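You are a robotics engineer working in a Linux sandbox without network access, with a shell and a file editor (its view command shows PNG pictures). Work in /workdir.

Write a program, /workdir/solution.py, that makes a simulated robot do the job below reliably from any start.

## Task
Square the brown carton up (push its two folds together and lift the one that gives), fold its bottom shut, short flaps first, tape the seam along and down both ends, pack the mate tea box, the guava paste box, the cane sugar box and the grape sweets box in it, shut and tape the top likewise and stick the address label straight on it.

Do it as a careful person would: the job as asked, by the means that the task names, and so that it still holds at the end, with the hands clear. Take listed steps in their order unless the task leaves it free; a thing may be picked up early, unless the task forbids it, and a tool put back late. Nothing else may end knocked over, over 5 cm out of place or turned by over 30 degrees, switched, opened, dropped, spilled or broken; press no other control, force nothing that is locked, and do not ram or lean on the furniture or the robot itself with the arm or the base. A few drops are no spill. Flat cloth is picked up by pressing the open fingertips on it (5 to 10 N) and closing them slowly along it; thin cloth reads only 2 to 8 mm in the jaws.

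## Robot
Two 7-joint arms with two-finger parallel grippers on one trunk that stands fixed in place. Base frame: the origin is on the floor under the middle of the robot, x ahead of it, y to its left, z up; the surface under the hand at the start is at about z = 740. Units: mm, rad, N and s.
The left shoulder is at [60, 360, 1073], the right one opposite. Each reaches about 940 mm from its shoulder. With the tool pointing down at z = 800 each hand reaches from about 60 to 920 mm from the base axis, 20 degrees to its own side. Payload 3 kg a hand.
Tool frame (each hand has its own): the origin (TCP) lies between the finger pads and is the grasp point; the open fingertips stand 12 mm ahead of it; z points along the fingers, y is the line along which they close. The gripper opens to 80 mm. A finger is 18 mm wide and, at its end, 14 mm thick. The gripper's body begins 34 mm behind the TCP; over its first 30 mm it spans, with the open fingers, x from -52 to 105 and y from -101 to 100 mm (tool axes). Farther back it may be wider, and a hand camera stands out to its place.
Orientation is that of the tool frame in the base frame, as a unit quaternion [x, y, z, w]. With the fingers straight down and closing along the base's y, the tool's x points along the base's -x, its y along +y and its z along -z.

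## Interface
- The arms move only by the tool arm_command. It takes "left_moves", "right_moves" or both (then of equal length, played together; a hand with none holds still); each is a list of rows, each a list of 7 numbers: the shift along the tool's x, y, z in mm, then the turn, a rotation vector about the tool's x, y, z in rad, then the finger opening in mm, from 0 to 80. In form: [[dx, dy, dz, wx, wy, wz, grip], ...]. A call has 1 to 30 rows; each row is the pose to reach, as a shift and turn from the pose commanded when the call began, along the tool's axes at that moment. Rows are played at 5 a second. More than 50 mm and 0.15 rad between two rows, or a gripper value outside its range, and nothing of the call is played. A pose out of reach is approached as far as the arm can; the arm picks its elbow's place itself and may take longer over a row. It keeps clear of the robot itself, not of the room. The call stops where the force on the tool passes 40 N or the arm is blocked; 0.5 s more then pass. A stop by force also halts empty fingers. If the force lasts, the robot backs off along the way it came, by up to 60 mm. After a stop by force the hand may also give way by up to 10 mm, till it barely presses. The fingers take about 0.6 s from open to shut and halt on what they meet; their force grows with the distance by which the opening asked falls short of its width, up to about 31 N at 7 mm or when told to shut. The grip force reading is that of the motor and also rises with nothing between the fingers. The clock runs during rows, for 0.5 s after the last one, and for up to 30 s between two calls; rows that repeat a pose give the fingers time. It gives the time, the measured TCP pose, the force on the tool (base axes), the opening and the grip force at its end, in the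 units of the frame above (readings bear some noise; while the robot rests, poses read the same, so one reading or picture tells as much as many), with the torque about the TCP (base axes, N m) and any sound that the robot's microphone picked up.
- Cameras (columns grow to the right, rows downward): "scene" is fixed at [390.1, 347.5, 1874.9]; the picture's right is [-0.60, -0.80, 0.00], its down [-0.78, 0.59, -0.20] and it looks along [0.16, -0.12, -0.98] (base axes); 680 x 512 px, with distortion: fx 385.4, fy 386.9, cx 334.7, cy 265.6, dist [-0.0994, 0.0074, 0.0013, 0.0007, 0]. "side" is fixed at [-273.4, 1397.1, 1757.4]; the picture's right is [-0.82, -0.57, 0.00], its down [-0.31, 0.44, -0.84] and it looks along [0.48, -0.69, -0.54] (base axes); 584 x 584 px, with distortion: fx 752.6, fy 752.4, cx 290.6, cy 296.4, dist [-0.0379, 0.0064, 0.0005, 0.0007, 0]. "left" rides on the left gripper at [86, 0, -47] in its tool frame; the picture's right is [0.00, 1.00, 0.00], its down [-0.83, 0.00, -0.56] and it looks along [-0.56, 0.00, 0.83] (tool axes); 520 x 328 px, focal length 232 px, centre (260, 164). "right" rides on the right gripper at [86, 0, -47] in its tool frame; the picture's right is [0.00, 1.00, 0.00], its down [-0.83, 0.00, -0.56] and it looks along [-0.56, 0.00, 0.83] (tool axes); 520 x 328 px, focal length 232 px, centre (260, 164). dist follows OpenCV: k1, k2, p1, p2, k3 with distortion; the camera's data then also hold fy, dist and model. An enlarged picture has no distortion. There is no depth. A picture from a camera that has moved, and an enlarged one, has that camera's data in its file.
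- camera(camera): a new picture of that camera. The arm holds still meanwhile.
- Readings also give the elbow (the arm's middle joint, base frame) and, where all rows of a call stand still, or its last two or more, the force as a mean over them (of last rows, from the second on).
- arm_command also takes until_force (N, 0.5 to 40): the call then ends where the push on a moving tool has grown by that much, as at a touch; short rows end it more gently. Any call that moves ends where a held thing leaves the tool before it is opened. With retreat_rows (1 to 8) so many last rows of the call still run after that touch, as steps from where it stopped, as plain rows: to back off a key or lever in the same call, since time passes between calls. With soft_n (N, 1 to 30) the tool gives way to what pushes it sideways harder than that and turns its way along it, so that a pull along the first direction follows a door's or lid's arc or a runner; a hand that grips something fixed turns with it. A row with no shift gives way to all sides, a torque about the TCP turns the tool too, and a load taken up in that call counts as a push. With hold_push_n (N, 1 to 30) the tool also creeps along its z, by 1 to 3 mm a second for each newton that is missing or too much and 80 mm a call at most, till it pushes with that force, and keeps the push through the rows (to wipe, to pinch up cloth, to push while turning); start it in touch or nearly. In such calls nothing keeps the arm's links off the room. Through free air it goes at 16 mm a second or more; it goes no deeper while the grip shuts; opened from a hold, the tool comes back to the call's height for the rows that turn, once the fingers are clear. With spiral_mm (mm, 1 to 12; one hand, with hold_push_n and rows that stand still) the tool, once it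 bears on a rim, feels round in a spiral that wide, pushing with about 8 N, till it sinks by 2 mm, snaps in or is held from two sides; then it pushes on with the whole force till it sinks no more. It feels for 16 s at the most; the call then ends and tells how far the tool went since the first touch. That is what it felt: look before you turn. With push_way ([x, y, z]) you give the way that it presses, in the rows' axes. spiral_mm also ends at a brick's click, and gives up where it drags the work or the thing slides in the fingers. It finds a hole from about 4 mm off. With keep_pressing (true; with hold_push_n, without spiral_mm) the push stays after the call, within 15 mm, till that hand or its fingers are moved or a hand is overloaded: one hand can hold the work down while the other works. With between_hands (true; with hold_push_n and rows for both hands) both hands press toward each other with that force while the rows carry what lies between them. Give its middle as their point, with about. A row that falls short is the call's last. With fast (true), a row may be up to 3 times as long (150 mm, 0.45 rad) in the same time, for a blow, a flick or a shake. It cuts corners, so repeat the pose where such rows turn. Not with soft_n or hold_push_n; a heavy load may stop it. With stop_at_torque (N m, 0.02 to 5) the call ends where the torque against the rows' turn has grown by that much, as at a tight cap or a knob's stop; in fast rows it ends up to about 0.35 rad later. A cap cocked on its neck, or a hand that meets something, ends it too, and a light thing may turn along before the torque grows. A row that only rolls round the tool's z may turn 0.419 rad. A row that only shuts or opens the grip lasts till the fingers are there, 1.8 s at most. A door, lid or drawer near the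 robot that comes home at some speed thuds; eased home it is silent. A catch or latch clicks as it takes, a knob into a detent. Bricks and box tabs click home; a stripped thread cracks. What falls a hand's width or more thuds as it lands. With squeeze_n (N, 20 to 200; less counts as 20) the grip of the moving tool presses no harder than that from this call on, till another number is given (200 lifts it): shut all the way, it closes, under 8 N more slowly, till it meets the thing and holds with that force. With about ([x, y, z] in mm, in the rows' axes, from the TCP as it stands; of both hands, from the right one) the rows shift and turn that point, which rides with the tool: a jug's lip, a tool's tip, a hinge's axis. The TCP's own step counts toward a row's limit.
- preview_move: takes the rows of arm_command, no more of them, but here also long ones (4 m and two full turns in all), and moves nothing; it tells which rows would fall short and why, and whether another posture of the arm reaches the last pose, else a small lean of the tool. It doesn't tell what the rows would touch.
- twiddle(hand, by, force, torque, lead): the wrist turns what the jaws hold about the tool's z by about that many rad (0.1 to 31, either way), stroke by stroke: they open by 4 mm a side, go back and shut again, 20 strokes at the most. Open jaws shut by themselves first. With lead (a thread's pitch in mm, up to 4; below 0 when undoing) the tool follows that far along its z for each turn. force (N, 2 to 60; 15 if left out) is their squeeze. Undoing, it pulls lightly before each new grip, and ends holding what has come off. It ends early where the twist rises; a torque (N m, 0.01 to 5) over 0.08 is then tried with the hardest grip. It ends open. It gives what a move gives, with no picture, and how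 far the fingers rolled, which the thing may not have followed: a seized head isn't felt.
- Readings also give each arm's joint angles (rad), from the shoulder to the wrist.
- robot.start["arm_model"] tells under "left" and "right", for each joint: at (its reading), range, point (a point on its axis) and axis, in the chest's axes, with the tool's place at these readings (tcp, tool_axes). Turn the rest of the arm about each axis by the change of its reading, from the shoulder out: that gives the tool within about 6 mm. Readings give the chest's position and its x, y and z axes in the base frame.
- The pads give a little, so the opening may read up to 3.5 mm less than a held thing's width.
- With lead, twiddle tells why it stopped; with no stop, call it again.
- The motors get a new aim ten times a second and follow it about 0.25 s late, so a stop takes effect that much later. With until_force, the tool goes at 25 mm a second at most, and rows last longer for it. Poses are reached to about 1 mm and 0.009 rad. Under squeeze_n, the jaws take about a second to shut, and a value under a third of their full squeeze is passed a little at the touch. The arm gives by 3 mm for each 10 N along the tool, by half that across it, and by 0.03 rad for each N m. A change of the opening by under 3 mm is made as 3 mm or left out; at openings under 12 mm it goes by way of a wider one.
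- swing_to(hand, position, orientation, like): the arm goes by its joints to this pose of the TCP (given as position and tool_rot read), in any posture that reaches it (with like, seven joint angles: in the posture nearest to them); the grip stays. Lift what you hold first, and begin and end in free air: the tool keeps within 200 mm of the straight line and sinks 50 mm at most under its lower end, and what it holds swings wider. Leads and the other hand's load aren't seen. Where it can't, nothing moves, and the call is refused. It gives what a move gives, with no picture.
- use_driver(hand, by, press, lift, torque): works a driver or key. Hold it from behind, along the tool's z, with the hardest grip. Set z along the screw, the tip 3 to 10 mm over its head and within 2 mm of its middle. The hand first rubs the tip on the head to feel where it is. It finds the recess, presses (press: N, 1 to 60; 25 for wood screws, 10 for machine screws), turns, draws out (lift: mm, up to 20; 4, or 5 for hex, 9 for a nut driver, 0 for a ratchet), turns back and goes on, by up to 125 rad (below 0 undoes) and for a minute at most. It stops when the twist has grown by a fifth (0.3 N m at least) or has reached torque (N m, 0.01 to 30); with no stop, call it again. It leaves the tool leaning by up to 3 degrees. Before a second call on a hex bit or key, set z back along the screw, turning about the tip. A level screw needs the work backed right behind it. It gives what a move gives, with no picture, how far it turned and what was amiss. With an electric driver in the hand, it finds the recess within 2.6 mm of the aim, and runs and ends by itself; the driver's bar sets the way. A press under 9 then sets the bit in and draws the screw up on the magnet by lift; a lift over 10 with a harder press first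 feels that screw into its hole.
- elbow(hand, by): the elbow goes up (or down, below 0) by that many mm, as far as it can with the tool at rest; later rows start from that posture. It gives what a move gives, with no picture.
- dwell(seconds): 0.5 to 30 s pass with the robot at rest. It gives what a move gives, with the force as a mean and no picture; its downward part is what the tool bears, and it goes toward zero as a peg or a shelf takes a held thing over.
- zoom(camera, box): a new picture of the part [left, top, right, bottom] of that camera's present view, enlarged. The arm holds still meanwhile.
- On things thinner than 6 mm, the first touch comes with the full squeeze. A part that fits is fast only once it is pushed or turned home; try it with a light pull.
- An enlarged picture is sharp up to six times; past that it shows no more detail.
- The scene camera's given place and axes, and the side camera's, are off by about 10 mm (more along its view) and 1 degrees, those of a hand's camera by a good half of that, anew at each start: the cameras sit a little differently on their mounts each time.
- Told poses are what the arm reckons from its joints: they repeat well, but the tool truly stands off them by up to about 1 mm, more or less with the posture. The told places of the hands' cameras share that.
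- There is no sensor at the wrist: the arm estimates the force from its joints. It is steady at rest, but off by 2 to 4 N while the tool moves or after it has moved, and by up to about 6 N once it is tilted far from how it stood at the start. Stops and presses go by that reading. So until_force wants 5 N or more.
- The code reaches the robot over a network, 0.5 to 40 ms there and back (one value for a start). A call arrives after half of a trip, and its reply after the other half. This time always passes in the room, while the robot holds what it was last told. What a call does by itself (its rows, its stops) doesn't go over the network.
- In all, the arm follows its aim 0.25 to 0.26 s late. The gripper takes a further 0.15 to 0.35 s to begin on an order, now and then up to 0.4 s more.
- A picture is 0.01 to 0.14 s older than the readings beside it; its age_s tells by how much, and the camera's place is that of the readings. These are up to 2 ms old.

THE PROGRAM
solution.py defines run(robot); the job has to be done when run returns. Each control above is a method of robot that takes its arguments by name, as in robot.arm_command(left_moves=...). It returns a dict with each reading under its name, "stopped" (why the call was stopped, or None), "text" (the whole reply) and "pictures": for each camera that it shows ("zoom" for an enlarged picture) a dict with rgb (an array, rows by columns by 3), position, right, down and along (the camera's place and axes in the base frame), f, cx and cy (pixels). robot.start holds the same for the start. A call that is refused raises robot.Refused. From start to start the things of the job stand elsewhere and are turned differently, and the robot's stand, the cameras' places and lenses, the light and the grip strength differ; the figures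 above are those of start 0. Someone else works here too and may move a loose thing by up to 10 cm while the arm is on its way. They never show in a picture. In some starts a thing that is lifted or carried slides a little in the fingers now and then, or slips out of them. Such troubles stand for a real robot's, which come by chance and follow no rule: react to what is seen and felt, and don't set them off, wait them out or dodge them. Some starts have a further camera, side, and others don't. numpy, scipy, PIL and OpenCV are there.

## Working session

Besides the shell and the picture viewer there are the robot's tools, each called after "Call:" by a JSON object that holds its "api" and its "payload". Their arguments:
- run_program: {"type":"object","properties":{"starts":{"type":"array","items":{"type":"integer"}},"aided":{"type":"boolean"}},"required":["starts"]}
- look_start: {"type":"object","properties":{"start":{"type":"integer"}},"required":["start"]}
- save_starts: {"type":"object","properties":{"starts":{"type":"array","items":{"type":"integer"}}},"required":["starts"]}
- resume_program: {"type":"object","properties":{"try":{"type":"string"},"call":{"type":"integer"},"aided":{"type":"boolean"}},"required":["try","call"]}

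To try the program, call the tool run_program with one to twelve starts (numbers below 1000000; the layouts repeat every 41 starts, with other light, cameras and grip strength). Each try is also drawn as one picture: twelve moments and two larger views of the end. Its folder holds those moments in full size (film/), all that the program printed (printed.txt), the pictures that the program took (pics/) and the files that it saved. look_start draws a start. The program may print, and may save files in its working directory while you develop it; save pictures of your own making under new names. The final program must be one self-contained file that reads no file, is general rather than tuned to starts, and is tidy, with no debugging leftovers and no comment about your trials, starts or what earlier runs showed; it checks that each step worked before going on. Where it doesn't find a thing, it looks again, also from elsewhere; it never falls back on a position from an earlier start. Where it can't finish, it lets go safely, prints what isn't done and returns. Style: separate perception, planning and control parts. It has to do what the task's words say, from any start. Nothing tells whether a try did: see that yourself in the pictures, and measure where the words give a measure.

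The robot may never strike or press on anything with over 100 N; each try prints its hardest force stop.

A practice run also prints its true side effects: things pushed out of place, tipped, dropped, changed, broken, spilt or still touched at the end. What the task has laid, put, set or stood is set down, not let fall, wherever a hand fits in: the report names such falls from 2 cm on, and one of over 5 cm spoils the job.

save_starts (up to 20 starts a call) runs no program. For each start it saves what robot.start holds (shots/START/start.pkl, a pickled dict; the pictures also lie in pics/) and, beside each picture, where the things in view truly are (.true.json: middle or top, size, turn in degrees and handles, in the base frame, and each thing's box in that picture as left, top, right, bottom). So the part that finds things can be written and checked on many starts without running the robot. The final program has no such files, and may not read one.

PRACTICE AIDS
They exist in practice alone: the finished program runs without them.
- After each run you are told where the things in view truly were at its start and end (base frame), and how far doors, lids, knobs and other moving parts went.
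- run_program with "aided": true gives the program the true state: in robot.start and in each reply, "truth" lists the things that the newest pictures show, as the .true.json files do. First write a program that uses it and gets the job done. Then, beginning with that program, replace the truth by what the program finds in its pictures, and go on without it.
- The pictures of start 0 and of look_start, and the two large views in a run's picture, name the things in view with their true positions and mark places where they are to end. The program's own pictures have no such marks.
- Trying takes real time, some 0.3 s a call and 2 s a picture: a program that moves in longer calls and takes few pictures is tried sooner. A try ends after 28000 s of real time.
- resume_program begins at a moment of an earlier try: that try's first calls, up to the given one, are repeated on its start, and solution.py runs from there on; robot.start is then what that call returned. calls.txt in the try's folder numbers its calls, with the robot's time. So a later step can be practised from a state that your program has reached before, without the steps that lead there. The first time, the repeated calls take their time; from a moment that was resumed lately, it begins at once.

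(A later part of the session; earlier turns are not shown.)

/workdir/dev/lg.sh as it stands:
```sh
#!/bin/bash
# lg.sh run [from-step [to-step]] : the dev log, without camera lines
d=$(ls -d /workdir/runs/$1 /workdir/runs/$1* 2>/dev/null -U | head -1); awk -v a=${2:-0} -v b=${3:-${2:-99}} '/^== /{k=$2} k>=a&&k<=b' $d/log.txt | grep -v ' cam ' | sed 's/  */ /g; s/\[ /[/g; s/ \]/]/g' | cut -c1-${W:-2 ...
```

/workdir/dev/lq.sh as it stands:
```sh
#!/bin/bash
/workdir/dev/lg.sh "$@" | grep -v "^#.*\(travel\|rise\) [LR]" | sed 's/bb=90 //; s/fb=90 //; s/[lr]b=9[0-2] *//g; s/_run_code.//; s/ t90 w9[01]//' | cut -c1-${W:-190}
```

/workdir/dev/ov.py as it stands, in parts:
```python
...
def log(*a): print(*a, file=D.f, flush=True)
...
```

Call:
{"api": "run_program", "payload": {"starts": [1,2,6,7,13,26,27,36], "aided": true}}

```text
start 1: the program ran to its end; ended at 804 s after 482 calls; force stops 0; side effects: none; picture: runs/060_start1/film.png
truly, at the start (base frame, mm): brown carton middle [675.0, 155.0, 742.0], turned -90.0 degrees; mate tea box middle [690.0, 358.0, 759.0], turned -88.0 degrees; brown carton inside top [620.0, 155.0, 818.0], turned -90.0 degrees; guava paste box middle [553.0, 328.0, 757.0], turned 98.0 degrees; cane sugar box middle [814.0, 371.0, 755.0], turned 86.0 degrees; grape sweets box middle [752.0, 499.0, 756.0], turned 83.0 degrees; address label middle [665.0, -370.0, 815.0], turned -90.0 degrees; brown carton left bottom flap middle [580.0, 190.0, 748.0], turned to 0.0 degrees (shut 90.0, open 0.0); red tape gun middle [714.0, -218.0, 769.0], turned 5.0 degrees; table football ball middle [657.0, 554.0, 763.0], turned -176.0 degrees; brown carton back wall middle [675.0, 5.0, 751.0], turned to 178.0 degrees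 (shut 90.0, open 0.0); brown carton front bottom flap middle [576.0, 155.0, 742.0], turned to 0.0 degrees (shut 90.0, open 0.0); brown carton back bottom flap middle [576.0, 5.0, 751.0], turned to 0.0 degrees (shut 90.0, open 0.0); brown carton left wall middle [675.0, 190.0, 748.0], turned to 2.0 degrees (shut 90.0, open 0.0); small wooden dish middle [660.0, 560.0, 754.0], turned -90.0 degrees; brown carton back top flap middle [774.0, 5.0, 751.0], turned to 0.0 degrees (shut 90.0, open 0.0)
truly, at the end (base frame, mm): brown carton middle [666.0, 26.0, 802.0], turned -89.0 degrees; mate tea box middle [579.0, -57.0, 766.0], turned -179.0 degrees; guava paste box middle [576.0, 34.0, 762.0], turned 1.0 degrees; cane sugar box middle [576.0, 23.0, 794.0], turned -178.0 degrees; grape sweets box middle [577.0, 22.0, 825.0], turned -178.0 degrees; address label middle [555.0, 32.0, 865.0], turned 1.0 degrees; table football ball middle [657.0, 554.0, 763.0], turned -176.0 degrees; small wooden dish middle [660.0, 560.0, 754.0], turned -90.0 degrees
truly, parts that move: brown carton left bottom flap turns from 90 (shut) to 0 (open) degrees: 0 at the start, 0 to 152.3 on the way, 89.7 at the end; brown carton back wall turns from 90 (shut) to 0 (open) degrees: 178 at the start, 45 to 178 on the way, 89.7 at the end; brown carton front bottom flap turns from 90 (shut) to 0 (open) degrees: 0 at the start, 0 to 90.5 on the way, 90 at the end; brown carton back bottom flap turns from 90 (shut) to 0 (open) degrees: 0 at the start, -2.4 to 90.4 on the way, 90 at the end; brown carton left wall turns from 90 (shut) to 0 (open) degrees: 2 at the start, 2 to 135 on the way, 90.3 at the end; brown carton back top flap turns from 90 (shut) to 0 (open) degrees: 0 at the start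, -91.7 to 90.7 on the way, 90.7 at the end; brown carton left top flap turns from 90 (shut) to 0 (open) degrees: 0 at the start, 0 to 156.3 on the way, 96 at the end; brown carton front top flap turns from 90 (shut) to 0 (open) degrees: 0 at the start, -91.3 to 90.6 on the way, 90.6 at the end
packing the cane sugar box: the cane sugar box seems to have been moved
Done.

start 2: the program ran to its end; ended at 520 s after 302 calls; force stops 0; side effects: none; picture: runs/060_start2/film.png
truly, at the start (base frame, mm): brown carton middle [546.0, 50.0, 742.0], turned -70.0 degrees; mate tea box middle [521.0, 257.0, 759.0], turned 76.0 degrees; brown carton inside top [495.0, 32.0, 818.0], turned -70.0 degrees; guava paste box middle [468.0, 381.0, 757.0], turned 89.0 degrees; cane sugar box middle [662.0, 257.0, 755.0], turned 26.0 degrees; grape sweets box middle [792.0, 287.0, 756.0], turned 25.0 degrees; address label middle [655.0, -551.0, 815.0], turned -111.0 degrees; brown carton right wall middle [610.0, -123.0, 744.0], turned to 2.0 degrees (shut 90.0, open 0.0); brown carton back wall middle [598.0, -90.0, 751.0], turned to 178.0 degrees (shut 90.0, open 0.0); brown carton right top flap middle [699.0, -90.0, 744.0], turned to -0.0 degrees (shut 90.0, open 0.0); brown carton back top flap middle [691.0, -56.0, 751.0], turned to 0.0 degrees (shut 90.0, open 0.0); brown carton right bottom flap middle [521.0, -156.0, 744.0], turned to -0.0 degrees (shut 90.0, open 0.0); brown carton back bottom flap middle [505.0, -124.0, 751.0], turned to 0.0 degrees (shut 90.0, open 0.0); red tape gun middle [672.0, -363.0, 769.0], turned 14.0 degrees; table football ball middle [609.0, 420.0, 763.0], turned -143.0 degrees; brown carton left wall middle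 [534.0, 83.0, 748.0], turned to 2.0 degrees (shut 90.0, open 0.0)
truly, at the end (base frame, mm): brown carton middle [500.0, 5.0, 876.0], turned -89.0 degrees; mate tea box middle [521.0, 257.0, 759.0], turned 76.0 degrees; brown carton inside top [577.0, 6.0, 931.0], turned -89.0 degrees; guava paste box middle [468.0, 381.0, 757.0], turned 89.0 degrees; cane sugar box middle [662.0, 257.0, 755.0], turned 26.0 degrees; grape sweets box middle [792.0, 287.0, 756.0], turned 25.0 degrees; address label middle [655.0, -551.0, 815.0], turned -111.0 degrees; brown carton right bottom flap middle [579.0, -71.0, 931.0], turned to 93.0 degrees (shut 90.0, open 0.0); brown carton left bottom flap middle [575.0, 76.0, 933.0], turned to 90.1 degrees (shut 90.0, open 0.0); brown carton front bottom flap middle [531.0, 6.0, 960.0], turned to 53.3 degrees (shut 90.0, open 0.0); brown carton back bottom flap middle [623.0, 0.0, 960.0], turned to 53.3 degrees (shut 90.0, open 0.0); brown carton right wall middle [578.0, -109.0, 876.0], turned to 87.4 degrees (shut 90.0, open 0.0); brown carton left wall middle [576.0, 115.0, 876.0], turned to 87.4 degrees (shut 90.0, open 0.0); brown carton back wall middle [654.0, 0.0, 876.0], turned to 92.6 degrees (shut 90.0, open 0.0); brown carton right top flap middle [578.0, -109.0, 782.0], turned to 0.0 degrees (shut 90.0, open 0.0); brown carton left top flap middle [576.0, 115.0, 782.0], turned to 0.0 degrees (shut 90.0, open 0.0)
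truly, parts that move: brown carton right wall turns from 90 (shut) to 0 (open) degrees: 2 at the start, 2 to 135 on the way, 87.4 at the end; brown carton back wall turns from 90 (shut) to 0 (open) degrees: 178 at the start, 45 to 178 on the way, 92.6 at the end; brown carton right top flap turns from 90 (shut) to 0 (open) degrees: -0 at the start, -0 to -0 on the way, 0 at the end; brown carton back top flap turns from 90 (shut) to 0 (open) degrees: 0 at the start, 0 to 1.4 on the way, 0.6 at the end; brown carton right bottom flap turns from 90 (shut) to 0 (open) degrees: -0 at the start, -0 to 154.1 on the way, 93 at the end; brown carton back bottom flap turns from 90 (shut) to 0 (open) degrees: 0 at the start, -2.5 to 90.4 on the way, 53.3 at the end; brown carton left wall turns from 90 (shut) to 0 (open) degrees: 2 at the start, 2 to 135 on the way, 87.4 at the end; brown carton left top flap turns from 90 (shut) to 0 (open) degrees: 0 at the start, 0 to 0 on the way, 0 at the end
standing the carton on its top: the carton seems to have been moved
taping the bottom: the tape does not hold the flaps
taping the bottom: the tape does not hold the flaps
taping the bottom: the tape does not hold the flaps

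start 6: the program ran to its end; ended at 499 s after 290 calls; force stops 0; side effects: none; picture: runs/060_start6/film.png
truly, at the start (base frame, mm): brown carton middle [681.0, 109.0, 742.0], turned -80.0 degrees; mate tea box middle [640.0, 297.0, 759.0], turned 6.0 degrees; brown carton inside top [628.0, 99.0, 818.0], turned -80.0 degrees; guava paste box middle [625.0, 382.0, 757.0], turned -13.0 degrees; cane sugar box middle [903.0, 257.0, 755.0], turned 90.0 degrees; grape sweets box middle [775.0, 323.0, 756.0], turned 1.0 degrees; address label middle [610.0, -445.0, 815.0], turned -93.0 degrees; brown carton back bottom flap middle [611.0, -56.0, 751.0], turned to 0.0 degrees (shut 90.0, open 0.0); red tape gun middle [730.0, -246.0, 769.0], turned 2.0 degrees; brown carton back wall middle [708.0, -38.0, 751.0], turned to 178.0 degrees (shut 90.0, open 0.0); brown carton back top flap middle [806.0, -20.0, 751.0], turned to 0.0 degrees (shut 90.0, open 0.0); brown carton left bottom flap middle [582.0, 126.0, 748.0], turned to 0.0 degrees (shut 90.0, open 0.0); label feeder middle [636.0, -446.0, 777.0], turned -93.0 degrees; brown carton front bottom flap middle [584.0, 91.0, 742.0], turned to 0.0 degrees (shut 90.0, open 0.0); brown carton left wall middle [675.0, 144.0, 748.0], turned to 2.0 degrees (shut 90.0, open 0.0); table football ball middle [631.0, 518.0, 763.0], turned 177.0 degrees
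truly, at the end (base frame, mm): brown carton middle [551.0, 4.0, 876.0], turned -90.0 degrees; mate tea box middle [640.0, 297.0, 759.0], turned 6.0 degrees; brown carton inside top [628.0, 5.0, 931.0], turned -90.0 degrees; guava paste box middle [625.0, 382.0, 757.0], turned -13.0 degrees; cane sugar box middle [903.0, 257.0, 755.0], turned 90.0 degrees; grape sweets box middle [775.0, 323.0, 756.0], turned 1.0 degrees; address label middle [610.0, -445.0, 815.0], turned -93.0 degrees; brown carton right bottom flap middle [630.0, -72.0, 932.0], turned to 92.5 degrees (shut 90.0, open 0.0); brown carton left bottom flap middle [626.0, 75.0, 933.0], turned to 90.5 degrees (shut 90.0, open 0.0); brown carton back bottom flap middle [674.0, -2.0, 960.0], turned to 53.3 degrees (shut 90.0, open 0.0); brown carton front bottom flap middle [582.0, 4.0, 960.0], turned to 53.3 degrees (shut 90.0, open 0.0); brown carton right wall middle [628.0, -111.0, 876.0], turned to 87.4 degrees (shut 90.0, open 0.0); brown carton left wall middle [628.0, 113.0, 876.0], turned to 87.4 degrees (shut 90.0, open 0.0); brown carton back wall middle [705.0, -2.0, 876.0], turned to 92.6 degrees (shut 90.0, open 0.0); brown carton right top flap middle [628.0, -111.0, 782.0], turned to -0.0 degrees (shut 90.0, open 0.0); brown carton left top flap middle [628.0, 113.0, 782.0], turned to 0.0 degrees (shut 90.0, open 0.0)
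truly, parts that move: brown carton back bottom flap turns from 90 (shut) to 0 (open) degrees: 0 at the start, -2.5 to 90.4 on the way, 53.3 at the end; brown carton back wall turns from 90 (shut) to 0 (open) degrees: 178 at the start, 45 to 178 on the way, 92.6 at the end; brown carton back top flap turns from 90 (shut) to 0 (open) degrees: 0 at the start, 0 to 1.2 on the way, 0.7 at the end; brown carton left bottom flap turns from 90 (shut) to 0 (open) degrees: 0 at the start, 0 to 149.8 on the way, 90.5 at the end; brown carton front bottom flap turns from 90 (shut) to 0 (open) degrees: 0 at the start, -1.2 to 90.4 on the way, 53.3 at the end; brown carton left wall turns from 90 (shut) to 0 (open) degrees: 2 at the start, 2 to 135 on the way, 87.4 at the end; brown carton left top flap turns from 90 (shut) to 0 (open) degrees: 0 at the start, 0 to 0 on the way, 0 at the end; brown carton right bottom flap turns from 90 (shut) to 0 (open) degrees: -0 at the start, -0 to 153.1 on the way, 92.5 at the end
taping the bottom: the tape does not hold the flaps
taping the bottom: the tape does not hold the flaps
taping the bottom: the tape does not hold the flaps
Not done: taping the bottom, laying the carton down, standing the carton on its bottom, opening the top, packing the mate tea box, packing the guava paste box, packing the cane sugar box, packing the grape sweets box, shutting the top, taping the top, sticking the label on

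start 7: the program ran to its end; ended at 98 s after 96 calls; force stops 1, the hardest at 46 N; side effects: none; picture: runs/060_start7/film.png
truly, at the start (base frame, mm): brown carton middle [630.0, -12.0, 742.0], turned -97.0 degrees; mate tea box middle [542.0, 169.0, 759.0], turned 5.0 degrees; brown carton inside top [575.0, -6.0, 818.0], turned -97.0 degrees; guava paste box middle [536.0, 276.0, 757.0], turned 3.0 degrees; cane sugar box middle [726.0, 164.0, 755.0], turned 163.0 degrees; grape sweets box middle [679.0, 282.0, 756.0], turned 137.0 degrees; address label middle [679.0, -529.0, 815.0], turned -102.0 degrees; brown carton back bottom flap middle [514.0, -150.0, 751.0], turned to 0.0 degrees (shut 90.0, open 0.0); table football ball middle [507.0, 415.0, 763.0], turned -175.0 degrees; brown carton back wall middle [612.0, -161.0, 751.0], turned to 178.0 degrees (shut 90.0, open 0.0); small wooden dish middle [511.0, 421.0, 754.0], turned -89.0 degrees; brown carton front bottom flap middle [531.0, -1.0, 742.0], turned to 0.0 degrees (shut 90.0, open 0.0); brown carton left bottom flap middle [539.0, 34.0, 748.0], turned to 0.0 degrees (shut 90.0, open 0.0); brown carton left wall middle [634.0, 22.0, 748.0], turned to 2.0 degrees (shut 90.0, open 0.0); brown carton back top flap middle [710.0, -173.0, 751.0], turned to 0.0 degrees (shut 90.0, open 0.0); red tape gun middle [602.0, -353.0, 769.0], turned 6.0 degrees
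truly, at the end (base frame, mm): brown carton middle [524.0, -34.0, 742.0], turned -96.0 degrees; mate tea box middle [542.0, 169.0, 759.0], turned 5.0 degrees; brown carton inside top [470.0, -28.0, 818.0], turned -96.0 degrees; guava paste box middle [536.0, 276.0, 757.0], turned 3.0 degrees; cane sugar box middle [726.0, 164.0, 755.0], turned 163.0 degrees; grape sweets box middle [679.0, 282.0, 756.0], turned 137.0 degrees; address label middle [679.0, -529.0, 815.0], turned -102.0 degrees; brown carton back wall middle [522.0, -50.0, 895.0], turned to 96.3 degrees (shut 90.0, open 0.0); brown carton back bottom flap middle [424.0, -40.0, 895.0], turned to 0.1 degrees (shut 90.0, open 0.0); brown carton back top flap middle [621.0, -61.0, 895.0], turned to 0.1 degrees (shut 90.0, open 0.0); brown carton right wall middle [511.0, -153.0, 818.0], turned to 83.7 degrees (shut 90.0, open 0.0); brown carton left wall middle [536.0, 69.0, 818.0], turned to 83.7 degrees (shut 90.0, open 0.0); brown carton left bottom flap middle [441.0, 79.0, 818.0], turned to 0.0 degrees (shut 90.0, open 0.0); brown carton right bottom flap middle [417.0, -143.0, 818.0], turned to -0.4 degrees (shut 90.0, open 0.0); brown carton right top flap middle [606.0, -164.0, 818.0], turned to -0.0 degrees (shut 90.0, open 0.0); brown carton left top flap middle [630.0, 59.0, 818.0], turned to 0.0 degrees (shut 90.0, open 0.0)
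truly, parts that move: brown carton back bottom flap turns from 90 (shut) to 0 (open) degrees: 0 at the start, 0 to 0.1 on the way, 0.1 at the end; brown carton back wall turns from 90 (shut) to 0 (open) degrees: 178 at the start, 45 to 178 on the way, 96.3 at the end; brown carton front bottom flap turns from 90 (shut) to 0 (open) degrees: 0 at the start, 0 to 0 on the way, 0 at the end; brown carton left bottom flap turns from 90 (shut) to 0 (open) degrees: 0 at the start, 0 to 0 on the way, 0 at the end; brown carton left wall turns from 90 (shut) to 0 (open) degrees: 2 at the start, 2 to 135 on the way, 83.7 at the end; brown carton back top flap turns from 90 (shut) to 0 (open) degrees: 0 at the start, 0 to 0.1 on the way, 0.1 at the end; brown carton left top flap turns from 90 (shut) to 0 (open) degrees: 0 at the start, 0 to 0 on the way, 0 at the end; brown carton front top flap turns from 90 (shut) to 0 (open) degrees: 0 at the start, 0 to 0 on the way, 0 at the end
squaring the carton: stopped in row 13 (right hand): the force on the tool passed its limit at 46 N (the readings are from after the stop); the commanded pose is now the measured one
squaring the carton: the carton is not to be seen
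squaring the carton: the carton is not to be seen
Not done: squaring the carton, standing the carton on its top, shutting the bottom, taping the bottom, laying the carton down, standing the carton on its bottom, opening the top, packing the mate tea box, packing the guava paste box, packing the cane sugar box, packing the grape sweets box, shutting the top, taping the top, sticking the label on

start 13: the program ran to its end; ended at 67 s after 75 calls; force stops 1, the hardest at 40 N; side effects: none; picture: runs/060_start13/film.png
truly, at the start (base frame, mm): brown carton middle [534.0, 14.0, 742.0], turned -69.0 degrees; mate tea box middle [472.0, 246.0, 759.0], turned 4.0 degrees; brown carton inside top [483.0, -6.0, 818.0], turned -69.0 degrees; guava paste box middle [484.0, 345.0, 757.0], turned 171.0 degrees; cane sugar box middle [695.0, 238.0, 755.0], turned 118.0 degrees; grape sweets box middle [594.0, 227.0, 756.0], turned -66.0 degrees; address label middle [658.0, -493.0, 815.0], turned -118.0 degrees; red tape gun middle [661.0, -323.0, 769.0], turned 8.0 degrees; brown carton back wall middle [588.0, -126.0, 751.0], turned to 178.0 degrees (shut 90.0, open 0.0); brown carton back bottom flap middle [495.0, -161.0, 751.0], turned to 0.0 degrees (shut 90.0, open 0.0); brown carton back top flap middle [680.0, -91.0, 751.0], turned to 0.0 degrees (shut 90.0, open 0.0); label feeder middle [680.0, -505.0, 777.0], turned -118.0 degrees; table football ball middle [491.0, 480.0, 763.0], turned -155.0 degrees; small wooden dish middle [492.0, 486.0, 754.0], turned -69.0 degrees; brown carton front bottom flap middle [442.0, -21.0, 742.0], turned to 0.0 degrees (shut 90.0, open 0.0); brown carton left top flap middle [610.0, 81.0, 748.0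], turned to 0.0 degrees (shut 90.0, open 0.0)
truly, at the end (base frame, mm): brown carton middle [116.0, -494.0, 69.0], turned -30.0 degrees; mate tea box middle [472.0, 246.0, 759.0], turned 4.0 degrees; guava paste box middle [484.0, 345.0, 757.0], turned 171.0 degrees; cane sugar box middle [695.0, 238.0, 755.0], turned 118.0 degrees; grape sweets box middle [594.0, 227.0, 756.0], turned -66.0 degrees; address label middle [658.0, -493.0, 815.0], turned -118.0 degrees
truly, parts that move: brown carton back wall turns from 90 (shut) to 0 (open) degrees: 178 at the start, 103.9 to 178 on the way, 148.1 at the end; brown carton back bottom flap turns from 90 (shut) to 0 (open) degrees: 0 at the start, 0 to 0 on the way, 0 at the end; brown carton back top flap turns from 90 (shut) to 0 (open) degrees: 0 at the start, 0 to 0.1 on the way, 0.1 at the end; brown carton front bottom flap turns from 90 (shut) to 0 (open) degrees: 0 at the start, 0 to 0 on the way, 0 at the end; brown carton left top flap turns from 90 (shut) to 0 (open) degrees: 0 at the start, -0.8 to 0 on the way, -0.8 at the end; brown carton right wall turns from 90 (shut) to 0 (open) degrees: 2 at the start, 2 to 76.1 on the way, 31.9 at the end; brown carton left wall turns from 90 (shut) to 0 (open) degrees: 2 at the start, 2 to 76.1 on the way, 75.9 at the end; brown carton front top flap turns from 90 (shut) to 0 (open) degrees: 0 at the start, 0 to 0.9 on the way, 0.9 at the end
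squaring the carton: stopped in row 3 (left hand): the force on the tool passed its limit at 40 N (the readings are from after the stop); the commanded pose is now the measured one
squaring the carton: the carton is not to be seen
squaring the carton: the carton is not to be seen
Not done: squaring the carton, standing the carton on its top, shutting the bottom, taping the bottom, laying the carton down, standing the carton on its bottom, opening the top, packing the mate tea box, packing the guava paste box, packing the cane sugar box, packing the grape sweets box, shutting the top, taping the top, sticking the label on

start 26: the program ran to its end; ended at 222 s after 168 calls; force stops 1, the hardest at 54 N; side effects: parcel label is still touched; parcel back bottom is still touched; parcel front bottom is still touched; picture: runs/060_start26/film.png
truly, at the start (base frame, mm): brown carton middle [672.0, 179.0, 742.0], turned -87.0 degrees; mate tea box middle [607.0, 358.0, 759.0], turned -169.0 degrees; brown carton inside top [617.0, 176.0, 818.0], turned -87.0 degrees; guava paste box middle [649.0, 453.0, 757.0], turned 163.0 degrees; cane sugar box middle [758.0, 339.0, 755.0], turned -6.0 degrees; grape sweets box middle [854.0, 493.0, 756.0], turned -62.0 degrees; address label middle [770.0, -413.0, 815.0], turned -73.0 degrees; brown carton left bottom flap middle [575.0, 208.0, 748.0], turned to 0.0 degrees (shut 90.0, open 0.0); brown carton right bottom flap middle [588.0, -11.0, 744.0], turned to -0.0 degrees (shut 90.0, open 0.0); brown carton back bottom flap middle [582.0, 23.0, 751.0], turned to 0.0 degrees (shut 90.0, open 0.0); table football ball middle [722.0, 569.0, 763.0], turned 166.0 degrees; brown carton left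 wall middle [670.0, 214.0, 748.0], turned to 2.0 degrees (shut 90.0, open 0.0); small wooden dish middle [726.0, 574.0, 754.0], turned -107.0 degrees; brown carton front bottom flap middle [573.0, 173.0, 742.0], turned to 0.0 degrees (shut 90.0, open 0.0); brown carton right wall middle [683.0, -6.0, 744.0], turned to 2.0 degrees (shut 90.0, open 0.0); brown carton back wall middle [681.0, 29.0, 751.0], turned to 178.0 degrees (shut 90.0, open 0.0)
truly, at the end (base frame, mm): brown carton middle [578.0, 57.0, 876.0], turned -87.0 degrees; mate tea box middle [607.0, 358.0, 759.0], turned -169.0 degrees; brown carton inside top [654.0, 61.0, 931.0], turned -87.0 degrees; guava paste box middle [649.0, 453.0, 757.0], turned 163.0 degrees; cane sugar box middle [758.0, 339.0, 755.0], turned -6.0 degrees; grape sweets box middle [854.0, 493.0, 756.0], turned -62.0 degrees; address label middle [770.0, -413.0, 815.0], turned -73.0 degrees; brown carton left bottom flap middle [651.0, 135.0, 932.0], turned to 91.5 degrees (shut 90.0, open 0.0); brown carton back bottom flap middle [693.0, 65.0, 941.0], turned to 84.7 degrees (shut 90.0, open 0.0); brown carton front bottom flap middle [616.0, 59.0, 940.0], turned to 86.1 degrees (shut 90.0, open 0.0); red tape gun middle [699.0, -333.0, 769.0], turned 52.0 degrees; brown carton left wall middle [649.0, 174.0, 876.0], turned to 90.5 degrees (shut 90.0, open 0.0); label feeder middle [795.0, -405.0, 777.0], turned -73.0 degrees; brown carton back wall middle [731.0, 67.0, 876.0], turned to 89.5 degrees (shut 90.0, open 0.0); brown carton right bottom flap middle [658.0, -12.0, 932.0], turned to 91.2 degrees (shut 90.0, open 0.0); brown carton left top flap middle [649.0, 174.0, 782.0], turned to 0.0 degrees (shut 90.0,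 open 0.0)
truly, parts that move: brown carton left bottom flap turns from 90 (shut) to 0 (open) degrees: 0 at the start, 0 to 151.4 on the way, 91.5 at the end; brown carton right bottom flap turns from 90 (shut) to 0 (open) degrees: -0 at the start, -0 to 150.9 on the way, 91.2 at the end; brown carton back bottom flap turns from 90 (shut) to 0 (open) degrees: 0 at the start, -2.5 to 90.4 on the way, 84.7 at the end; brown carton left wall turns from 90 (shut) to 0 (open) degrees: 2 at the start, 2 to 135 on the way, 90.5 at the end; brown carton front bottom flap turns from 90 (shut) to 0 (open) degrees: 0 at the start, -1.4 to 90.4 on the way, 86.1 at the end; brown carton right wall turns from 90 (shut) to 0 (open) degrees: 2 at the start, 2 to 135 on the way, 90.4 at the end; brown carton back wall turns from 90 (shut) to 0 (open) degrees: 178 at the start, 45 to 178 on the way, 89.5 at the end; brown carton left top flap turns from 90 (shut) to 0 (open) degrees: 0 at the start, 0 to 0 on the way, 0 at the end
standing the carton on its top: the carton seems to have been moved
taping the bottom: stopped in row 11 (right hand): the held thing left the tool; the commanded pose is now the measured one
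taping the bottom: the gun seems to have been moved
taping the bottom: stopped in row 4 (right hand): the force on the tool passed its limit at 54 N (the readings are from after the stop); the commanded pose is now the measured one

start 27: the program ran to its end; ended at 402 s after 263 calls; force stops 0; side effects: none; picture: runs/060_start27/film.png
truly, at the start (base frame, mm): brown carton middle [586.0, 108.0, 742.0], turned 13.0 degrees; mate tea box middle [512.0, 327.0, 759.0], turned -61.0 degrees; brown carton inside top [598.0, 55.0, 818.0], turned 13.0 degrees; guava paste box middle [551.0, 512.0, 757.0], turned -28.0 degrees; cane sugar box middle [634.0, 339.0, 755.0], turned 122.0 degrees; grape sweets box middle [777.0, 540.0, 756.0], turned 113.0 degrees; address label middle [604.0, -333.0, 815.0], turned -86.0 degrees; table football ball middle [564.0, 638.0, 763.0], turned -159.0 degrees; brown carton left bottom flap middle [574.0, 7.0, 748.0], turned to 0.0 degrees (shut 90.0, open 0.0); small wooden dish middle [565.0, 644.0, 754.0], turned -73.0 degrees; brown carton front bottom flap middle [609.0, 11.0, 742.0], turned to 0.0 degrees (shut 90.0, open 0.0); brown carton left wall middle [552.0, 100.0, 748.0], turned to 2.0 degrees (shut 90.0, open 0.0); red tape gun middle [682.0, -117.0, 769.0], turned 23.0 degrees; brown carton front top flap middle [563.0, 204.0, 742.0], turned to 0.0 degrees (shut 90.0, open 0.0); brown carton left top flap middle [530.0, 192.0, 748.0], turned to 0.0 degrees (shut 90.0, open 0.0); brown carton back top flap middle [709.0, 238.0, 751.0], turned to 0.0 degrees (shut 90.0, open 0.0)
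truly, at the end (base frame, mm): brown carton middle [673.0, 72.0, 742.0], turned -85.0 degrees; mate tea box middle [512.0, 327.0, 759.0], turned -61.0 degrees; brown carton inside top [619.0, 67.0, 818.0], turned -85.0 degrees; guava paste box middle [551.0, 512.0, 757.0], turned -28.0 degrees; cane sugar box middle [634.0, 339.0, 755.0], turned 122.0 degrees; grape sweets box middle [777.0, 540.0, 756.0], turned 113.0 degrees; address label middle [604.0, -333.0, 815.0], turned -86.0 degrees; brown carton back bottom flap middle [590.0, 58.0, 865.0], turned to 52.5 degrees (shut 90.0, open 0.0); brown carton back wall middle [674.0, 66.0, 895.0], turned to 92.4 degrees (shut 90.0, open 0.0); brown carton right bottom flap middle [623.0, -10.0, 820.0], turned to 89.2 degrees (shut 90.0, open 0.0)
truly, parts that move: brown carton left bottom flap turns from 90 (shut) to 0 (open) degrees: 0 at the start, 0 to 150.5 on the way, 88.7 at the end; brown carton front bottom flap turns from 90 (shut) to 0 (open) degrees: 0 at the start, 0 to 90.5 on the way, 51.8 at the end; brown carton left wall turns from 90 (shut) to 0 (open) degrees: 2 at the start, 2 to 135 on the way, 87.6 at the end; brown carton front top flap turns from 90 (shut) to 0 (open) degrees: 0 at the start, -0.5 to 4.7 on the way, 1.5 at the end; brown carton left top flap turns from 90 (shut) to 0 (open) degrees: 0 at the start, 0 to 0 on the way, 0 at the end; brown carton back top flap turns from 90 (shut) to 0 (open) degrees: 0 at the start, -0.1 to 1.4 on the way, 1 at the end; brown carton right top flap turns from 90 (shut) to 0 (open) degrees: -0 at the start, -0 to -0 on the way, -0 at the end; brown carton back wall turns from 90 (shut) to 0 (open) degrees: 178 at the start, 45 to 178 on the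 way, 92.4 at the end
standing the carton on its bottom: the carton is not to be seen
standing the carton on its bottom: the carton seems to have been moved
standing the carton on its bottom: the carton is not to be seen
Not done: standing the carton on its bottom, opening the top, packing the mate tea box, packing the guava paste box, packing the cane sugar box, packing the grape sweets box, shutting the top, taping the top, sticking the label on

start 36: the program ran to its end; ended at 783 s after 487 calls; force stops 0; side effects: none; picture: runs/060_start36/film.png
truly, at the start (base frame, mm): brown carton middle [646.0, 163.0, 742.0], turned -75.0 degrees; mate tea box middle [473.0, 315.0, 759.0], turned -105.0 degrees; brown carton inside top [593.0, 149.0, 818.0], turned -75.0 degrees; guava paste box middle [456.0, 436.0, 757.0], turned 153.0 degrees; cane sugar box middle [592.0, 363.0, 755.0], turned 92.0 degrees; grape sweets box middle [806.0, 332.0, 756.0], turned -156.0 degrees; address label middle [503.0, -375.0, 815.0], turned -93.0 degrees; red tape gun middle [689.0, -166.0, 769.0], turned 13.0 degrees; brown carton left bottom flap middle [545.0, 173.0, 748.0], turned to 0.0 degrees (shut 90.0, open 0.0); brown carton back bottom flap middle [588.0, -7.0, 751.0], turned to 0.0 degrees (shut 90.0, open 0.0); brown carton back wall middle [684.0, 18.0, 751.0], turned to 178.0 degrees (shut 90.0, open 0.0); table football ball middle [643.0, 571.0, 763.0], turned 163.0 degrees; brown carton left wall middle [637.0, 197.0, 748.0], turned to 2.0 degrees (shut 90.0, open 0.0); brown carton front bottom flap middle [550.0, 138.0, 742.0], turned to 0.0 degrees (shut 90.0, open 0.0); small wooden dish middle [648.0, 575.0, 754.0], turned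 -110.0 degrees; brown carton back top flap middle [779.0, 42.0, 751.0], turned to 0.0 degrees (shut 90.0, open 0.0)
truly, at the end (base frame, mm): brown carton middle [651.0, 45.0, 802.0], turned -86.0 degrees; mate tea box middle [571.0, -40.0, 766.0], turned 1.0 degrees; brown carton inside top [574.0, 40.0, 748.0], turned -86.0 degrees; guava paste box middle [562.0, 48.0, 762.0], turned 4.0 degrees; cane sugar box middle [562.0, 37.0, 794.0], turned 4.0 degrees; grape sweets box middle [565.0, 37.0, 825.0], turned 4.0 degrees; address label middle [540.0, -425.0, 1135.0], turned 90.0 degrees; brown carton left top flap middle [570.0, 113.0, 856.0], turned to 94.6 degrees (shut 90.0, open 0.0); brown carton left wall middle [567.0, 151.0, 802.0], turned to 89.0 degrees (shut 90.0, open 0.0); brown carton front top flap middle [612.0, 43.0, 863.0], turned to 90.5 degrees (shut 90.0, open 0.0); brown carton back top flap middle [535.0, 35.0, 863.0], turned to 90.6 degrees (shut 90.0, open 0.0); brown carton back wall middle [497.0, 33.0, 802.0], turned to 91.0 degrees (shut 90.0, open 0.0); brown carton left bottom flap middle [570.0, 113.0, 745.0], turned to 89.7 degrees (shut 90.0, open 0.0); brown carton right top flap middle [578.0, -35.0, 856.0], turned to 95.0 degrees (shut 90.0, open 0.0); brown carton front bottom flap middle [612.0, 43.0, 742.0], turned to 90.0 degrees (shut 90.0, open 0.0); brown carton back bottom flap middle [535.0, 35.0, 742.0], turned to 90.0 degrees (shut 90.0, open 0.0)
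truly, parts that move: brown carton left bottom flap turns from 90 (shut) to 0 (open) degrees: 0 at the start, 0 to 151.6 on the way, 89.7 at the end; brown carton back bottom flap turns from 90 (shut) to 0 (open) degrees: 0 at the start, -2.4 to 90.4 on the way, 90 at the end; brown carton back wall turns from 90 (shut) to 0 (open) degrees: 178 at the start, 45 to 178 on the way, 91 at the end; brown carton left wall turns from 90 (shut) to 0 (open) degrees: 2 at the start, 2 to 135 on the way, 89 at the end; brown carton front bottom flap turns from 90 (shut) to 0 (open) degrees: 0 at the start, 0 to 90.4 on the way, 90 at the end; brown carton back top flap turns from 90 (shut) to 0 (open) degrees: 0 at the start, -92.4 to 90.6 on the way, 90.6 at the end; brown carton left top flap turns from 90 (shut) to 0 (open) degrees: 0 at the start, 0 to 156.3 on the way, 94.6 at the end; brown carton front top flap turns from 90 (shut) to 0 (open) degrees: 0 at the start, -92.1 to 90.6 on the way, 90.5 at the end
standing the carton on its bottom: the carton seems to have been moved
packing the guava paste box: stopped in row 1 (left hand): the held thing left the tool; the commanded pose is now the measured one
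sticking the label on: the right hand fell short of its aim
sticking the label on: the label is not to be seen
```

```bash
cd /workdir; for d in runs/060*; do echo $d; grep -h "SETBACK\|MOVED\|^END\|REFUSED\|crack\|thud" $d/log.txt | sed 's/  */ /g' | cut -c1-170; done
```

```text
runs/060_start1
 SETBACK the cane sugar box seems to have been moved
 MOVED cane sugar box [839.0, 424.0, 755.0] [856.0, 459.0, 755.0] 84.0
END 482 C[666 26 802] y-89 t90 w90 bb=90 bt=91 fb=90 ft=91 lb=90 lt=96 rb=90 rt=95
runs/060_start13
 SETBACK stopped in row 3 (left hand): the force on the tool passed its limit at 40 N (the readings are from after the stop); the commanded pose is now the measured one
#44 46s look_from/travel L[ 542 134 1131] F[ 1. -0.2 -0.4] w80 q[-0.1 -0.1 0.6 2. -0. 1.2 -1.1] R[ 540 -247 1129] F[0.2 1.7 0.2] w80 q[ 0.1 -0.2 0.1 2.1 -0. 1.2 -1.3] | C
 SETBACK the carton is not to be seen
 SETBACK the carton is not to be seen
END 75 C[ 116 -494 69] y-30 t180 w76 
runs/060_start2
 SETBACK the carton seems to have been moved
 SETBACK the tape does not hold the flaps
 SETBACK the tape does not hold the flaps
 SETBACK the tape does not hold the flaps
END 302 C[500 5 876] y-89 t90 w87 bb=53 fb=53 lb=90 rb=93
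runs/060_start26
 SETBACK the carton seems to have been moved
#130 178s travel/rise R[ 725 -189 1212] F[ 0. 0.7 -0.6] w0 | C[576 56 876] y-87 t90 w91 bb=85 fb=85 lb=92 rb=91 stopped in row 11 (right hand): the held thing left the to
 SETBACK stopped in row 11 (right hand): the held thing left the tool; the commanded pose is now the measured one
 SETBACK the gun seems to have been moved
 SETBACK stopped in row 4 (right hand): the force on the tool passed its limit at 54 N (the readings are from after the stop); the commanded pose is now the measured one
END 168 C[578 57 876] y-87 t90 w90 bb=85 fb=86 lb=92 rb=91
runs/060_start27
 SETBACK the carton is not to be seen
 SETBACK the carton seems to have been moved
 SETBACK the carton is not to be seen
END 263 C[673 72 742] y-85 t0 w88 bb=52 fb=52 lb=89 rb=89
runs/060_start36
 SETBACK the carton seems to have been moved
 SETBACK stopped in row 1 (left hand): the held thing left the tool; the commanded pose is now the measured one
 SETBACK the right hand fell short of its aim
 SETBACK the label is not to be seen
END 487 C[651 45 802] y-86 t90 w89 bb=90 bt=91 fb=90 ft=90 lb=90 lt=95 rb=90 rt=95
runs/060_start6
 SETBACK the tape does not hold the flaps
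 SETBACK the tape does not hold the flaps
 SETBACK the tape does not hold the flaps
END 290 C[551 4 876] y-90 t90 w87 bb=53 fb=53 lb=90 rb=92
runs/060_start7
 SETBACK stopped in row 13 (right hand): the force on the tool passed its limit at 46 N (the readings are from after the stop); the commanded pose is now the measured one
 SETBACK the carton is not to be seen
 SETBACK the carton is not to be seen
END 96 C[524 -34 742] y-96 t0 w84 
```

```bash
cd /workdir
W=175 dev/lq.sh 060_start2/ 4 | sed -n 1,38p | sed 's/ q\[[^]]*\]//'
```

```text
awk: fatal: cannot open file `/workdir/runs/060_start2/calls.txt/log.txt' for reading: Not a directory
```

```bash
cd /workdir; sed -i 's#d=$(ls -d /workdir/runs/$1\* | head -1)#d=$(ls -d /workdir/runs/$1 /workdir/runs/$1* 2>/dev/null -U | head -1)#' dev/lg.sh; for s in 1 6 27 36; do echo "--- $s"; W=175 dev/lq.sh 060_start$s 4 | grep "lambda\|take_gun\|locate" | head -16 | sed 's/ q\[[^]]*\]//; s/lay_tape.<lambda>//; s/tape.lay_tape//' | cut -c1-130; done
```

```text
--- 1
 locate red [620.8 -243.7 4.7] score 0.82 sup 0.96/136 red tape gun err[-1.2 -0.7] -0.3
 locate red [618.9 -242.2 4.6] score 0.00 sup 0.56/197 red tape gun err[-3.1 0.8] -0.4
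#118 162s tape/take_gun R[674 -236 771] F[-1. 1.2 -1.] w50 | C[516 32 876] y-90 
#119 164s take_gun/grip R[675 -235 775] F[-3.5 3.3 7.6] w23 | C[515 32 876] y-90 
#120 165s tape/take_gun R[673 -236 810] F[-1.7 1. -5.4] w22 | C[516 32 876] y-90 
--- 6
 locate red [639.1 -267.1 1.9] score 0.82 sup 0.96/137 red tape gun err[1.1 -0.1] -0.1
 locate red [637.7 -267.9 1.9] score 0.00 sup 0.76/262 red tape gun err[-0.3 -0.9] -0.1
#117 159s tape/take_gun R[692 -266 771] F[0.2 0.9 1.] w50 | C[561 20 876] y-92 rb=93 
#118 161s take_gun/grip R[692 -266 771] F[0.3 0.9 0.7] w22 | C[561 20 876] y-92 rb=93 
#119 162s tape/take_gun R[692 -265 812] F[0.6 -0.7 -5.5] w22 | C[561 20 876] y-92 rb=93 
 locate red [640.9 -268.3 1.9] score 0.83 sup 0.99/141 red tape gun err[0.9 -0.3] -0.1
 locate red [640.5 -268.9 2.] score 0.00 sup 0.86/294 red tape gun err[0.5 -0.9] 0.0
#180 275s tape/take_gun R[695 -266 771] F[0. -0.1 -0.2] w50 | C[559 20 876] y-91 t90 w87 
#181 277s take_gun/grip R[695 -266 771] F[-0.6 0.1 -0.1] w22 | C[559 20 876] y-91 t90 w87 
#182 278s tape/take_gun R[694 -266 811] F[0.8 1. -5.8] w22 | C[559 20 876] y-91 t90 w87 
 locate red [642.2 -270.8 2.7] score 0.81 sup 0.95/134 red tape gun err[2.2 -1.8] 0.7
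 locate red [640.1 -270.5 2.1] score 0.00 sup 0.79/271 red tape gun err[0.1 -1.5] 0.1
#243 392s tape/take_gun R[694 -269 771] F[-0.8 0. 0.2] w50 | C[558 13 876] y-90 t90 w87 
#244 394s take_gun/grip R[694 -269 772] F[-3.1 -0.3 3.2] w22 | C[558 13 876] y-90 t90 w87 
#245 396s tape/take_gun R[695 -268 812] F[0.9 -0.1 -5.6] w22 | C[558 13 876] y-90 t90 w87 
--- 27
 locate red [602.6 -169.6 22.2] score 0.81 sup 0.96/137 red tape gun err[0.6 -0.6] -0.8
 locate red [597.6 -172. 23.1] score 0.00 sup 0.54/200 red tape gun err[-4.4 -3.] 0.1
#132 187s tape/take_gun R[648 -151 771] F[-1.2 1.1 1.] w50 | C[471 58 876] y-87 
#133 189s take_gun/grip R[648 -152 773] F[-0.9 -0.5 3.9] w22 | C[471 58 876] y-87 
#134 191s tape/take_gun R[648 -150 811] F[0.4 0.5 -2.8] w22 | C[471 58 876] y-87 
--- 36
 locate red [600.8 -204.3 12.9] score 0.80 sup 0.96/136 red tape gun err[-1.2 -0.3] -0.1
 locate red [600. -203.9 12.7] score 0.00 sup 0.82/285 red tape gun err[-2. 0.1] -0.3
#131 174s tape/take_gun R[654 -191 772] F[1.7 -2.6 -1.4] w50 | C[500 44 876] y-89 t90 w89 
#132 176s take_gun/grip R[653 -191 772] F[-1.4 -2.3 3.2] w22 | C[500 44 876] y-89 t90 w89 
#133 177s tape/take_gun R[653 -192 811] F[0.2 -0.7 -3.6] w22 | C[500 44 876] y-89 t90 w89 
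```

```bash
cd /workdir; cat > dev/lg.sh <<'E'
#!/bin/bash
# lg.sh run [from-step [to-step]] : the dev log, without camera lines
d=/workdir/runs/$1; [ -d $d ] || d=$(ls -d /workdir/runs/$1* | head -1); awk -v a=${2:-0} -v b=${3:-${2:-99}} '/^== /{k=$2} k>=a&&k<=b' $d/log.txt | grep -v ' cam ' | sed 's/  */ /g; s/\[ /[/g; s/ \]/]/g' | { [ -n "$Q" ] && cat || sed 's/ q\[[^]]*\]//g'; } | cut -c1-${W:-230}
E
for s in 1 2 6 27; do echo "--- $s"; W=260 dev/lg.sh 060_start$s 4 | grep "tape/lay_tape\|lay_tape/<l\|carton \[" | head -15 | sed 's/tape.lay_tape//; s/ t90//; s/ [lr]b=[0-9]*//g; s/ w22//' | cut -c1-125; done
```

```text
--- 1
 carton [592.5 32.3 -0.1] skew 0.3 [89.2 89.5 90. 90.] sup 0.92/422 moved [0.9 -1.5 0.2] err[-0.3 0.1 0.5] -0.1 | C[516 32 87
#125 177s  R[590 -224 1022] F[0.7 2.4 -6.1] | C[516 32 876] y-90 w90 bb=90 fb=90 
#126 179s  R[590 -208 1022] F[-0.7 -5.6 -5.1] w23 | C[516 32 876] y-90 w90 bb=90 fb=90 heard: rip
#127 182s  R[590 -206 1064] F[-0.4 -4.4 -7.8] w23 | C[516 32 877] y-90 w90 bb=90 fb=90 heard: rip
#128 187s  R[590 -121 1132] F[0.1 1.7 -5.7] | C[516 32 876] y-90 w90 bb=90 fb=90 
#129 189s  R[591 -106 1134] F[0.7 -0.2 10.7] | C[516 32 876] y-90 w90 bb=90 fb=90 heard: rip
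#130 192s  R[590 -59 1130] F[0.1 0.4 7.9] | C[516 32 876] y-90 w90 bb=90 fb=90 heard: rip
#135 203s  R[591 60 1137] F[-0.2 1. 10.1] | C[515 32 876] y-90 w90 bb=90 fb=90 heard: rip, rip
#136 207s  R[591 168 1135] F[0. 1.5 7.] | C[515 35 879] y-90 w90 bb=90 fb=90 heard: rip, rip
#137 212s  R[590 272 1080] F[0.4 1.9 -2.8] | C[515 32 876] y-90 w90 bb=90 fb=90 
#138 216s  R[590 329 1004] F[-0.7 2.5 -6.] | C[515 32 876] y-90 w90 bb=90 fb=90 
#144 227s  R[588 318 1006] F[-0.6 12.2 -5.2] w23 | C[515 29 876] y-90 w90 bb=90 fb=90 heard: rip
#145 229s  R[588 317 968] F[-1. 10.3 -6.8] w23 | C[515 29 876] y-90 w90 bb=90 fb=90 heard: rip
#146 230s  R[590 326 975] F[-0.5 2.4 -6.] w23 | C[515 29 876] y-90 w90 bb=90 fb=90 
#151 242s  R[591 -201 1209] F[-0.4 2.8 -6.1] | C[515 31 876] y-90 w90 bb=90 fb=90 heard: snap
--- 2
 carton [583.5 18.8 -1.2] skew 0.6 [91.6 91.3 89.8 90.] sup 0.83/448 moved [2. 0.6 0.1] err[1.7 1.6 0.5] 0.8 | C[505 18 876] 
#138 196s  R[576 -238 1022] F[0.2 4.1 -4.2] | C[505 18 876] y-92 w91 bb=90 fb=90 
#139 198s  R[577 -222 1022] F[0.7 -1.4 -3.5] | C[505 18 876] y-92 w91 bb=90 fb=90 
#140 200s  R[577 -219 1065] F[-0.1 1.1 -4.9] w23 | C[505 18 876] y-92 w91 bb=90 fb=90 
#141 206s  R[578 -136 1132] F[-1.3 4.7 -4.4] | C[505 18 876] y-92 w91 bb=90 fb=90 
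#142 208s  R[578 -120 1128] F[-1.6 4. -0.7] | C[505 18 876] y-92 w91 bb=90 fb=90 
#143 210s  R[580 -75 1126] F[-2.6 -0.7 3.2] | C[505 18 876] y-92 w91 bb=90 fb=90 
#148 222s  R[583 46 1131] F[0.5 4.1 1.9] | C[505 18 876] y-92 w91 bb=90 fb=53 
#149 225s  R[585 154 1128] F[-0.6 3.3 0.1] | C[505 18 876] y-92 w91 bb=90 fb=53 
#150 230s  R[587 258 1079] F[-1.4 5.6 0.] | C[504 18 876] y-92 w90 bb=82 fb=53 
#151 234s  R[588 315 1003] F[-0.1 4.4 -5.2] | C[503 18 876] y-91 w87 bb=53 fb=53 
#157 245s  R[587 301 1005] F[-0.4 8.4 -5.1] | C[503 18 876] y-91 w87 bb=90 fb=90 
#158 247s  R[587 301 967] F[-1. 8.4 -3.8] | C[503 18 876] y-91 w87 bb=90 fb=90 
#159 249s  R[587 311 974] F[-0.8 4.6 -4.7] | C[503 18 876] y-91 w87 bb=90 fb=90 
#164 261s  R[577 -215 1209] F[0.4 4. -6.1] | C[503 18 876] y-91 w87 bb=53 fb=53 
--- 6
 carton [637.3 18.7 -1.4] skew 0.1 [91.4 88.8 89.8 90.] sup 0.88/430 moved [-0.4 -0.8 0.1] err[0.5 0.4 0.5] 0.6 | C[560 20 87
#124 174s  R[628 -238 1022] F[1.5 -1. -4.8] | C[561 20 876] y-92 w90 bb=90 fb=90 
#125 176s  R[629 -222 1022] F[0.2 -7.2 -6.] | C[561 20 876] y-92 w90 bb=90 fb=90 
#126 178s  R[629 -219 1065] F[-0.2 -6. -9.2] | C[561 20 876] y-92 w90 bb=90 fb=90 
#127 184s  R[631 -135 1132] F[0.2 -1.7 -7.3] | C[561 20 876] y-92 w90 bb=90 fb=90 
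#128 186s  R[632 -119 1127] F[0.8 -2.2 -6.5] | C[561 20 876] y-92 w90 bb=90 fb=90 
#129 188s  R[632 -73 1123] F[0.3 -2.8 -6.7] | C[561 20 876] y-92 w90 bb=90 fb=90 
#134 199s  R[636 46 1131] F[0.6 -3.2 -1.9] | C[561 21 876] y-92 w90 bb=84 fb=53 
#135 203s  R[638 154 1128] F[1.3 -1.3 -2.8] | C[561 21 876] y-92 w90 bb=85 fb=53 
#136 207s  R[641 258 1079] F[1.1 -2.7 -5.5] | C[560 20 876] y-91 w87 bb=63 fb=53 
#137 212s  R[642 314 1004] F[-0.4 -1.8 -7.6] | C[558 19 876] y-91 w87 bb=53 fb=53 
#143 223s  R[640 301 1004] F[-0.3 3.3 -6.9] | C[559 19 876] y-91 w87 bb=88 fb=89 
#144 225s  R[640 301 966] F[-0.5 2.4 -3.3] | C[559 19 876] y-91 w87 bb=88 fb=89 
#145 226s  R[641 311 974] F[0.5 -1.7 -7.] | C[559 19 876] y-91 w87 bb=88 fb=89 
#150 238s  R[629 -214 1209] F[0.8 0. -6.9] | C[558 20 876] y-91 w87 bb=53 fb=53 
--- 27
 carton [548.2 62.2 3.1] skew -0.3 [89.9 91. 89.7 90.] sup 0.91/437 moved [1. 0.3 0.2] err[0.5 0.4 0.5] 0.1 | C[471 58 876] y
#139 203s  R[560 -194 1021] F[-0.6 5.9 -3.4] | C[471 58 876] y-87 w90 bb=90 fb=90 
#140 205s  R[560 -178 1021] F[-1.4 0.7 -1.6] w23 | C[471 58 876] y-87 w90 bb=90 fb=90 
#141 207s  R[560 -175 1064] F[-2.1 2. -3.] w23 | C[471 58 876] y-87 w90 bb=90 fb=90 
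#142 213s  R[555 -92 1132] F[-1. 4.9 -2.4] | C[471 58 876] y-87 w90 bb=90 fb=90 
#143 215s  R[554 -76 1131] F[-2.5 4.6 7.9] | C[471 58 876] y-87 w90 bb=90 fb=90 
#144 218s  R[553 -32 1129] F[-1. 0.6 11.6] | C[471 58 876] y-87 w90 bb=90 fb=90 
#149 229s  R[546 89 1133] F[-1.7 1.8 4.9] | C[471 58 876] y-87 w90 bb=90 fb=53 
#150 232s  R[539 197 1130] F[-1.7 5.9 7.] | C[471 58 877] y-87 w90 bb=90 fb=53 
#151 237s  R[534 302 1079] F[-3. 5. 2.6] | C[471 58 876] y-87 w90 bb=82 fb=53 
#152 242s  R[531 358 1003] F[-1.5 5.4 -2.6] | C[468 55 876] y-87 w87 bb=53 fb=53 
#158 253s  R[529 345 1005] F[-1.4 10. -1.9] | C[468 55 876] y-87 w87 bb=89 fb=90 
#159 255s  R[529 345 968] F[-0.6 12. 0.] | C[468 55 876] y-87 w87 bb=89 fb=90 
#160 256s  R[530 354 974] F[-0.7 5.9 -3.] | C[468 55 876] y-87 w87 bb=89 fb=90 
#165 268s  R[559 -171 1209] F[-1.7 5.3 -3.7] | C[468 55 876] y-87 w87 bb=53 fb=53 
```

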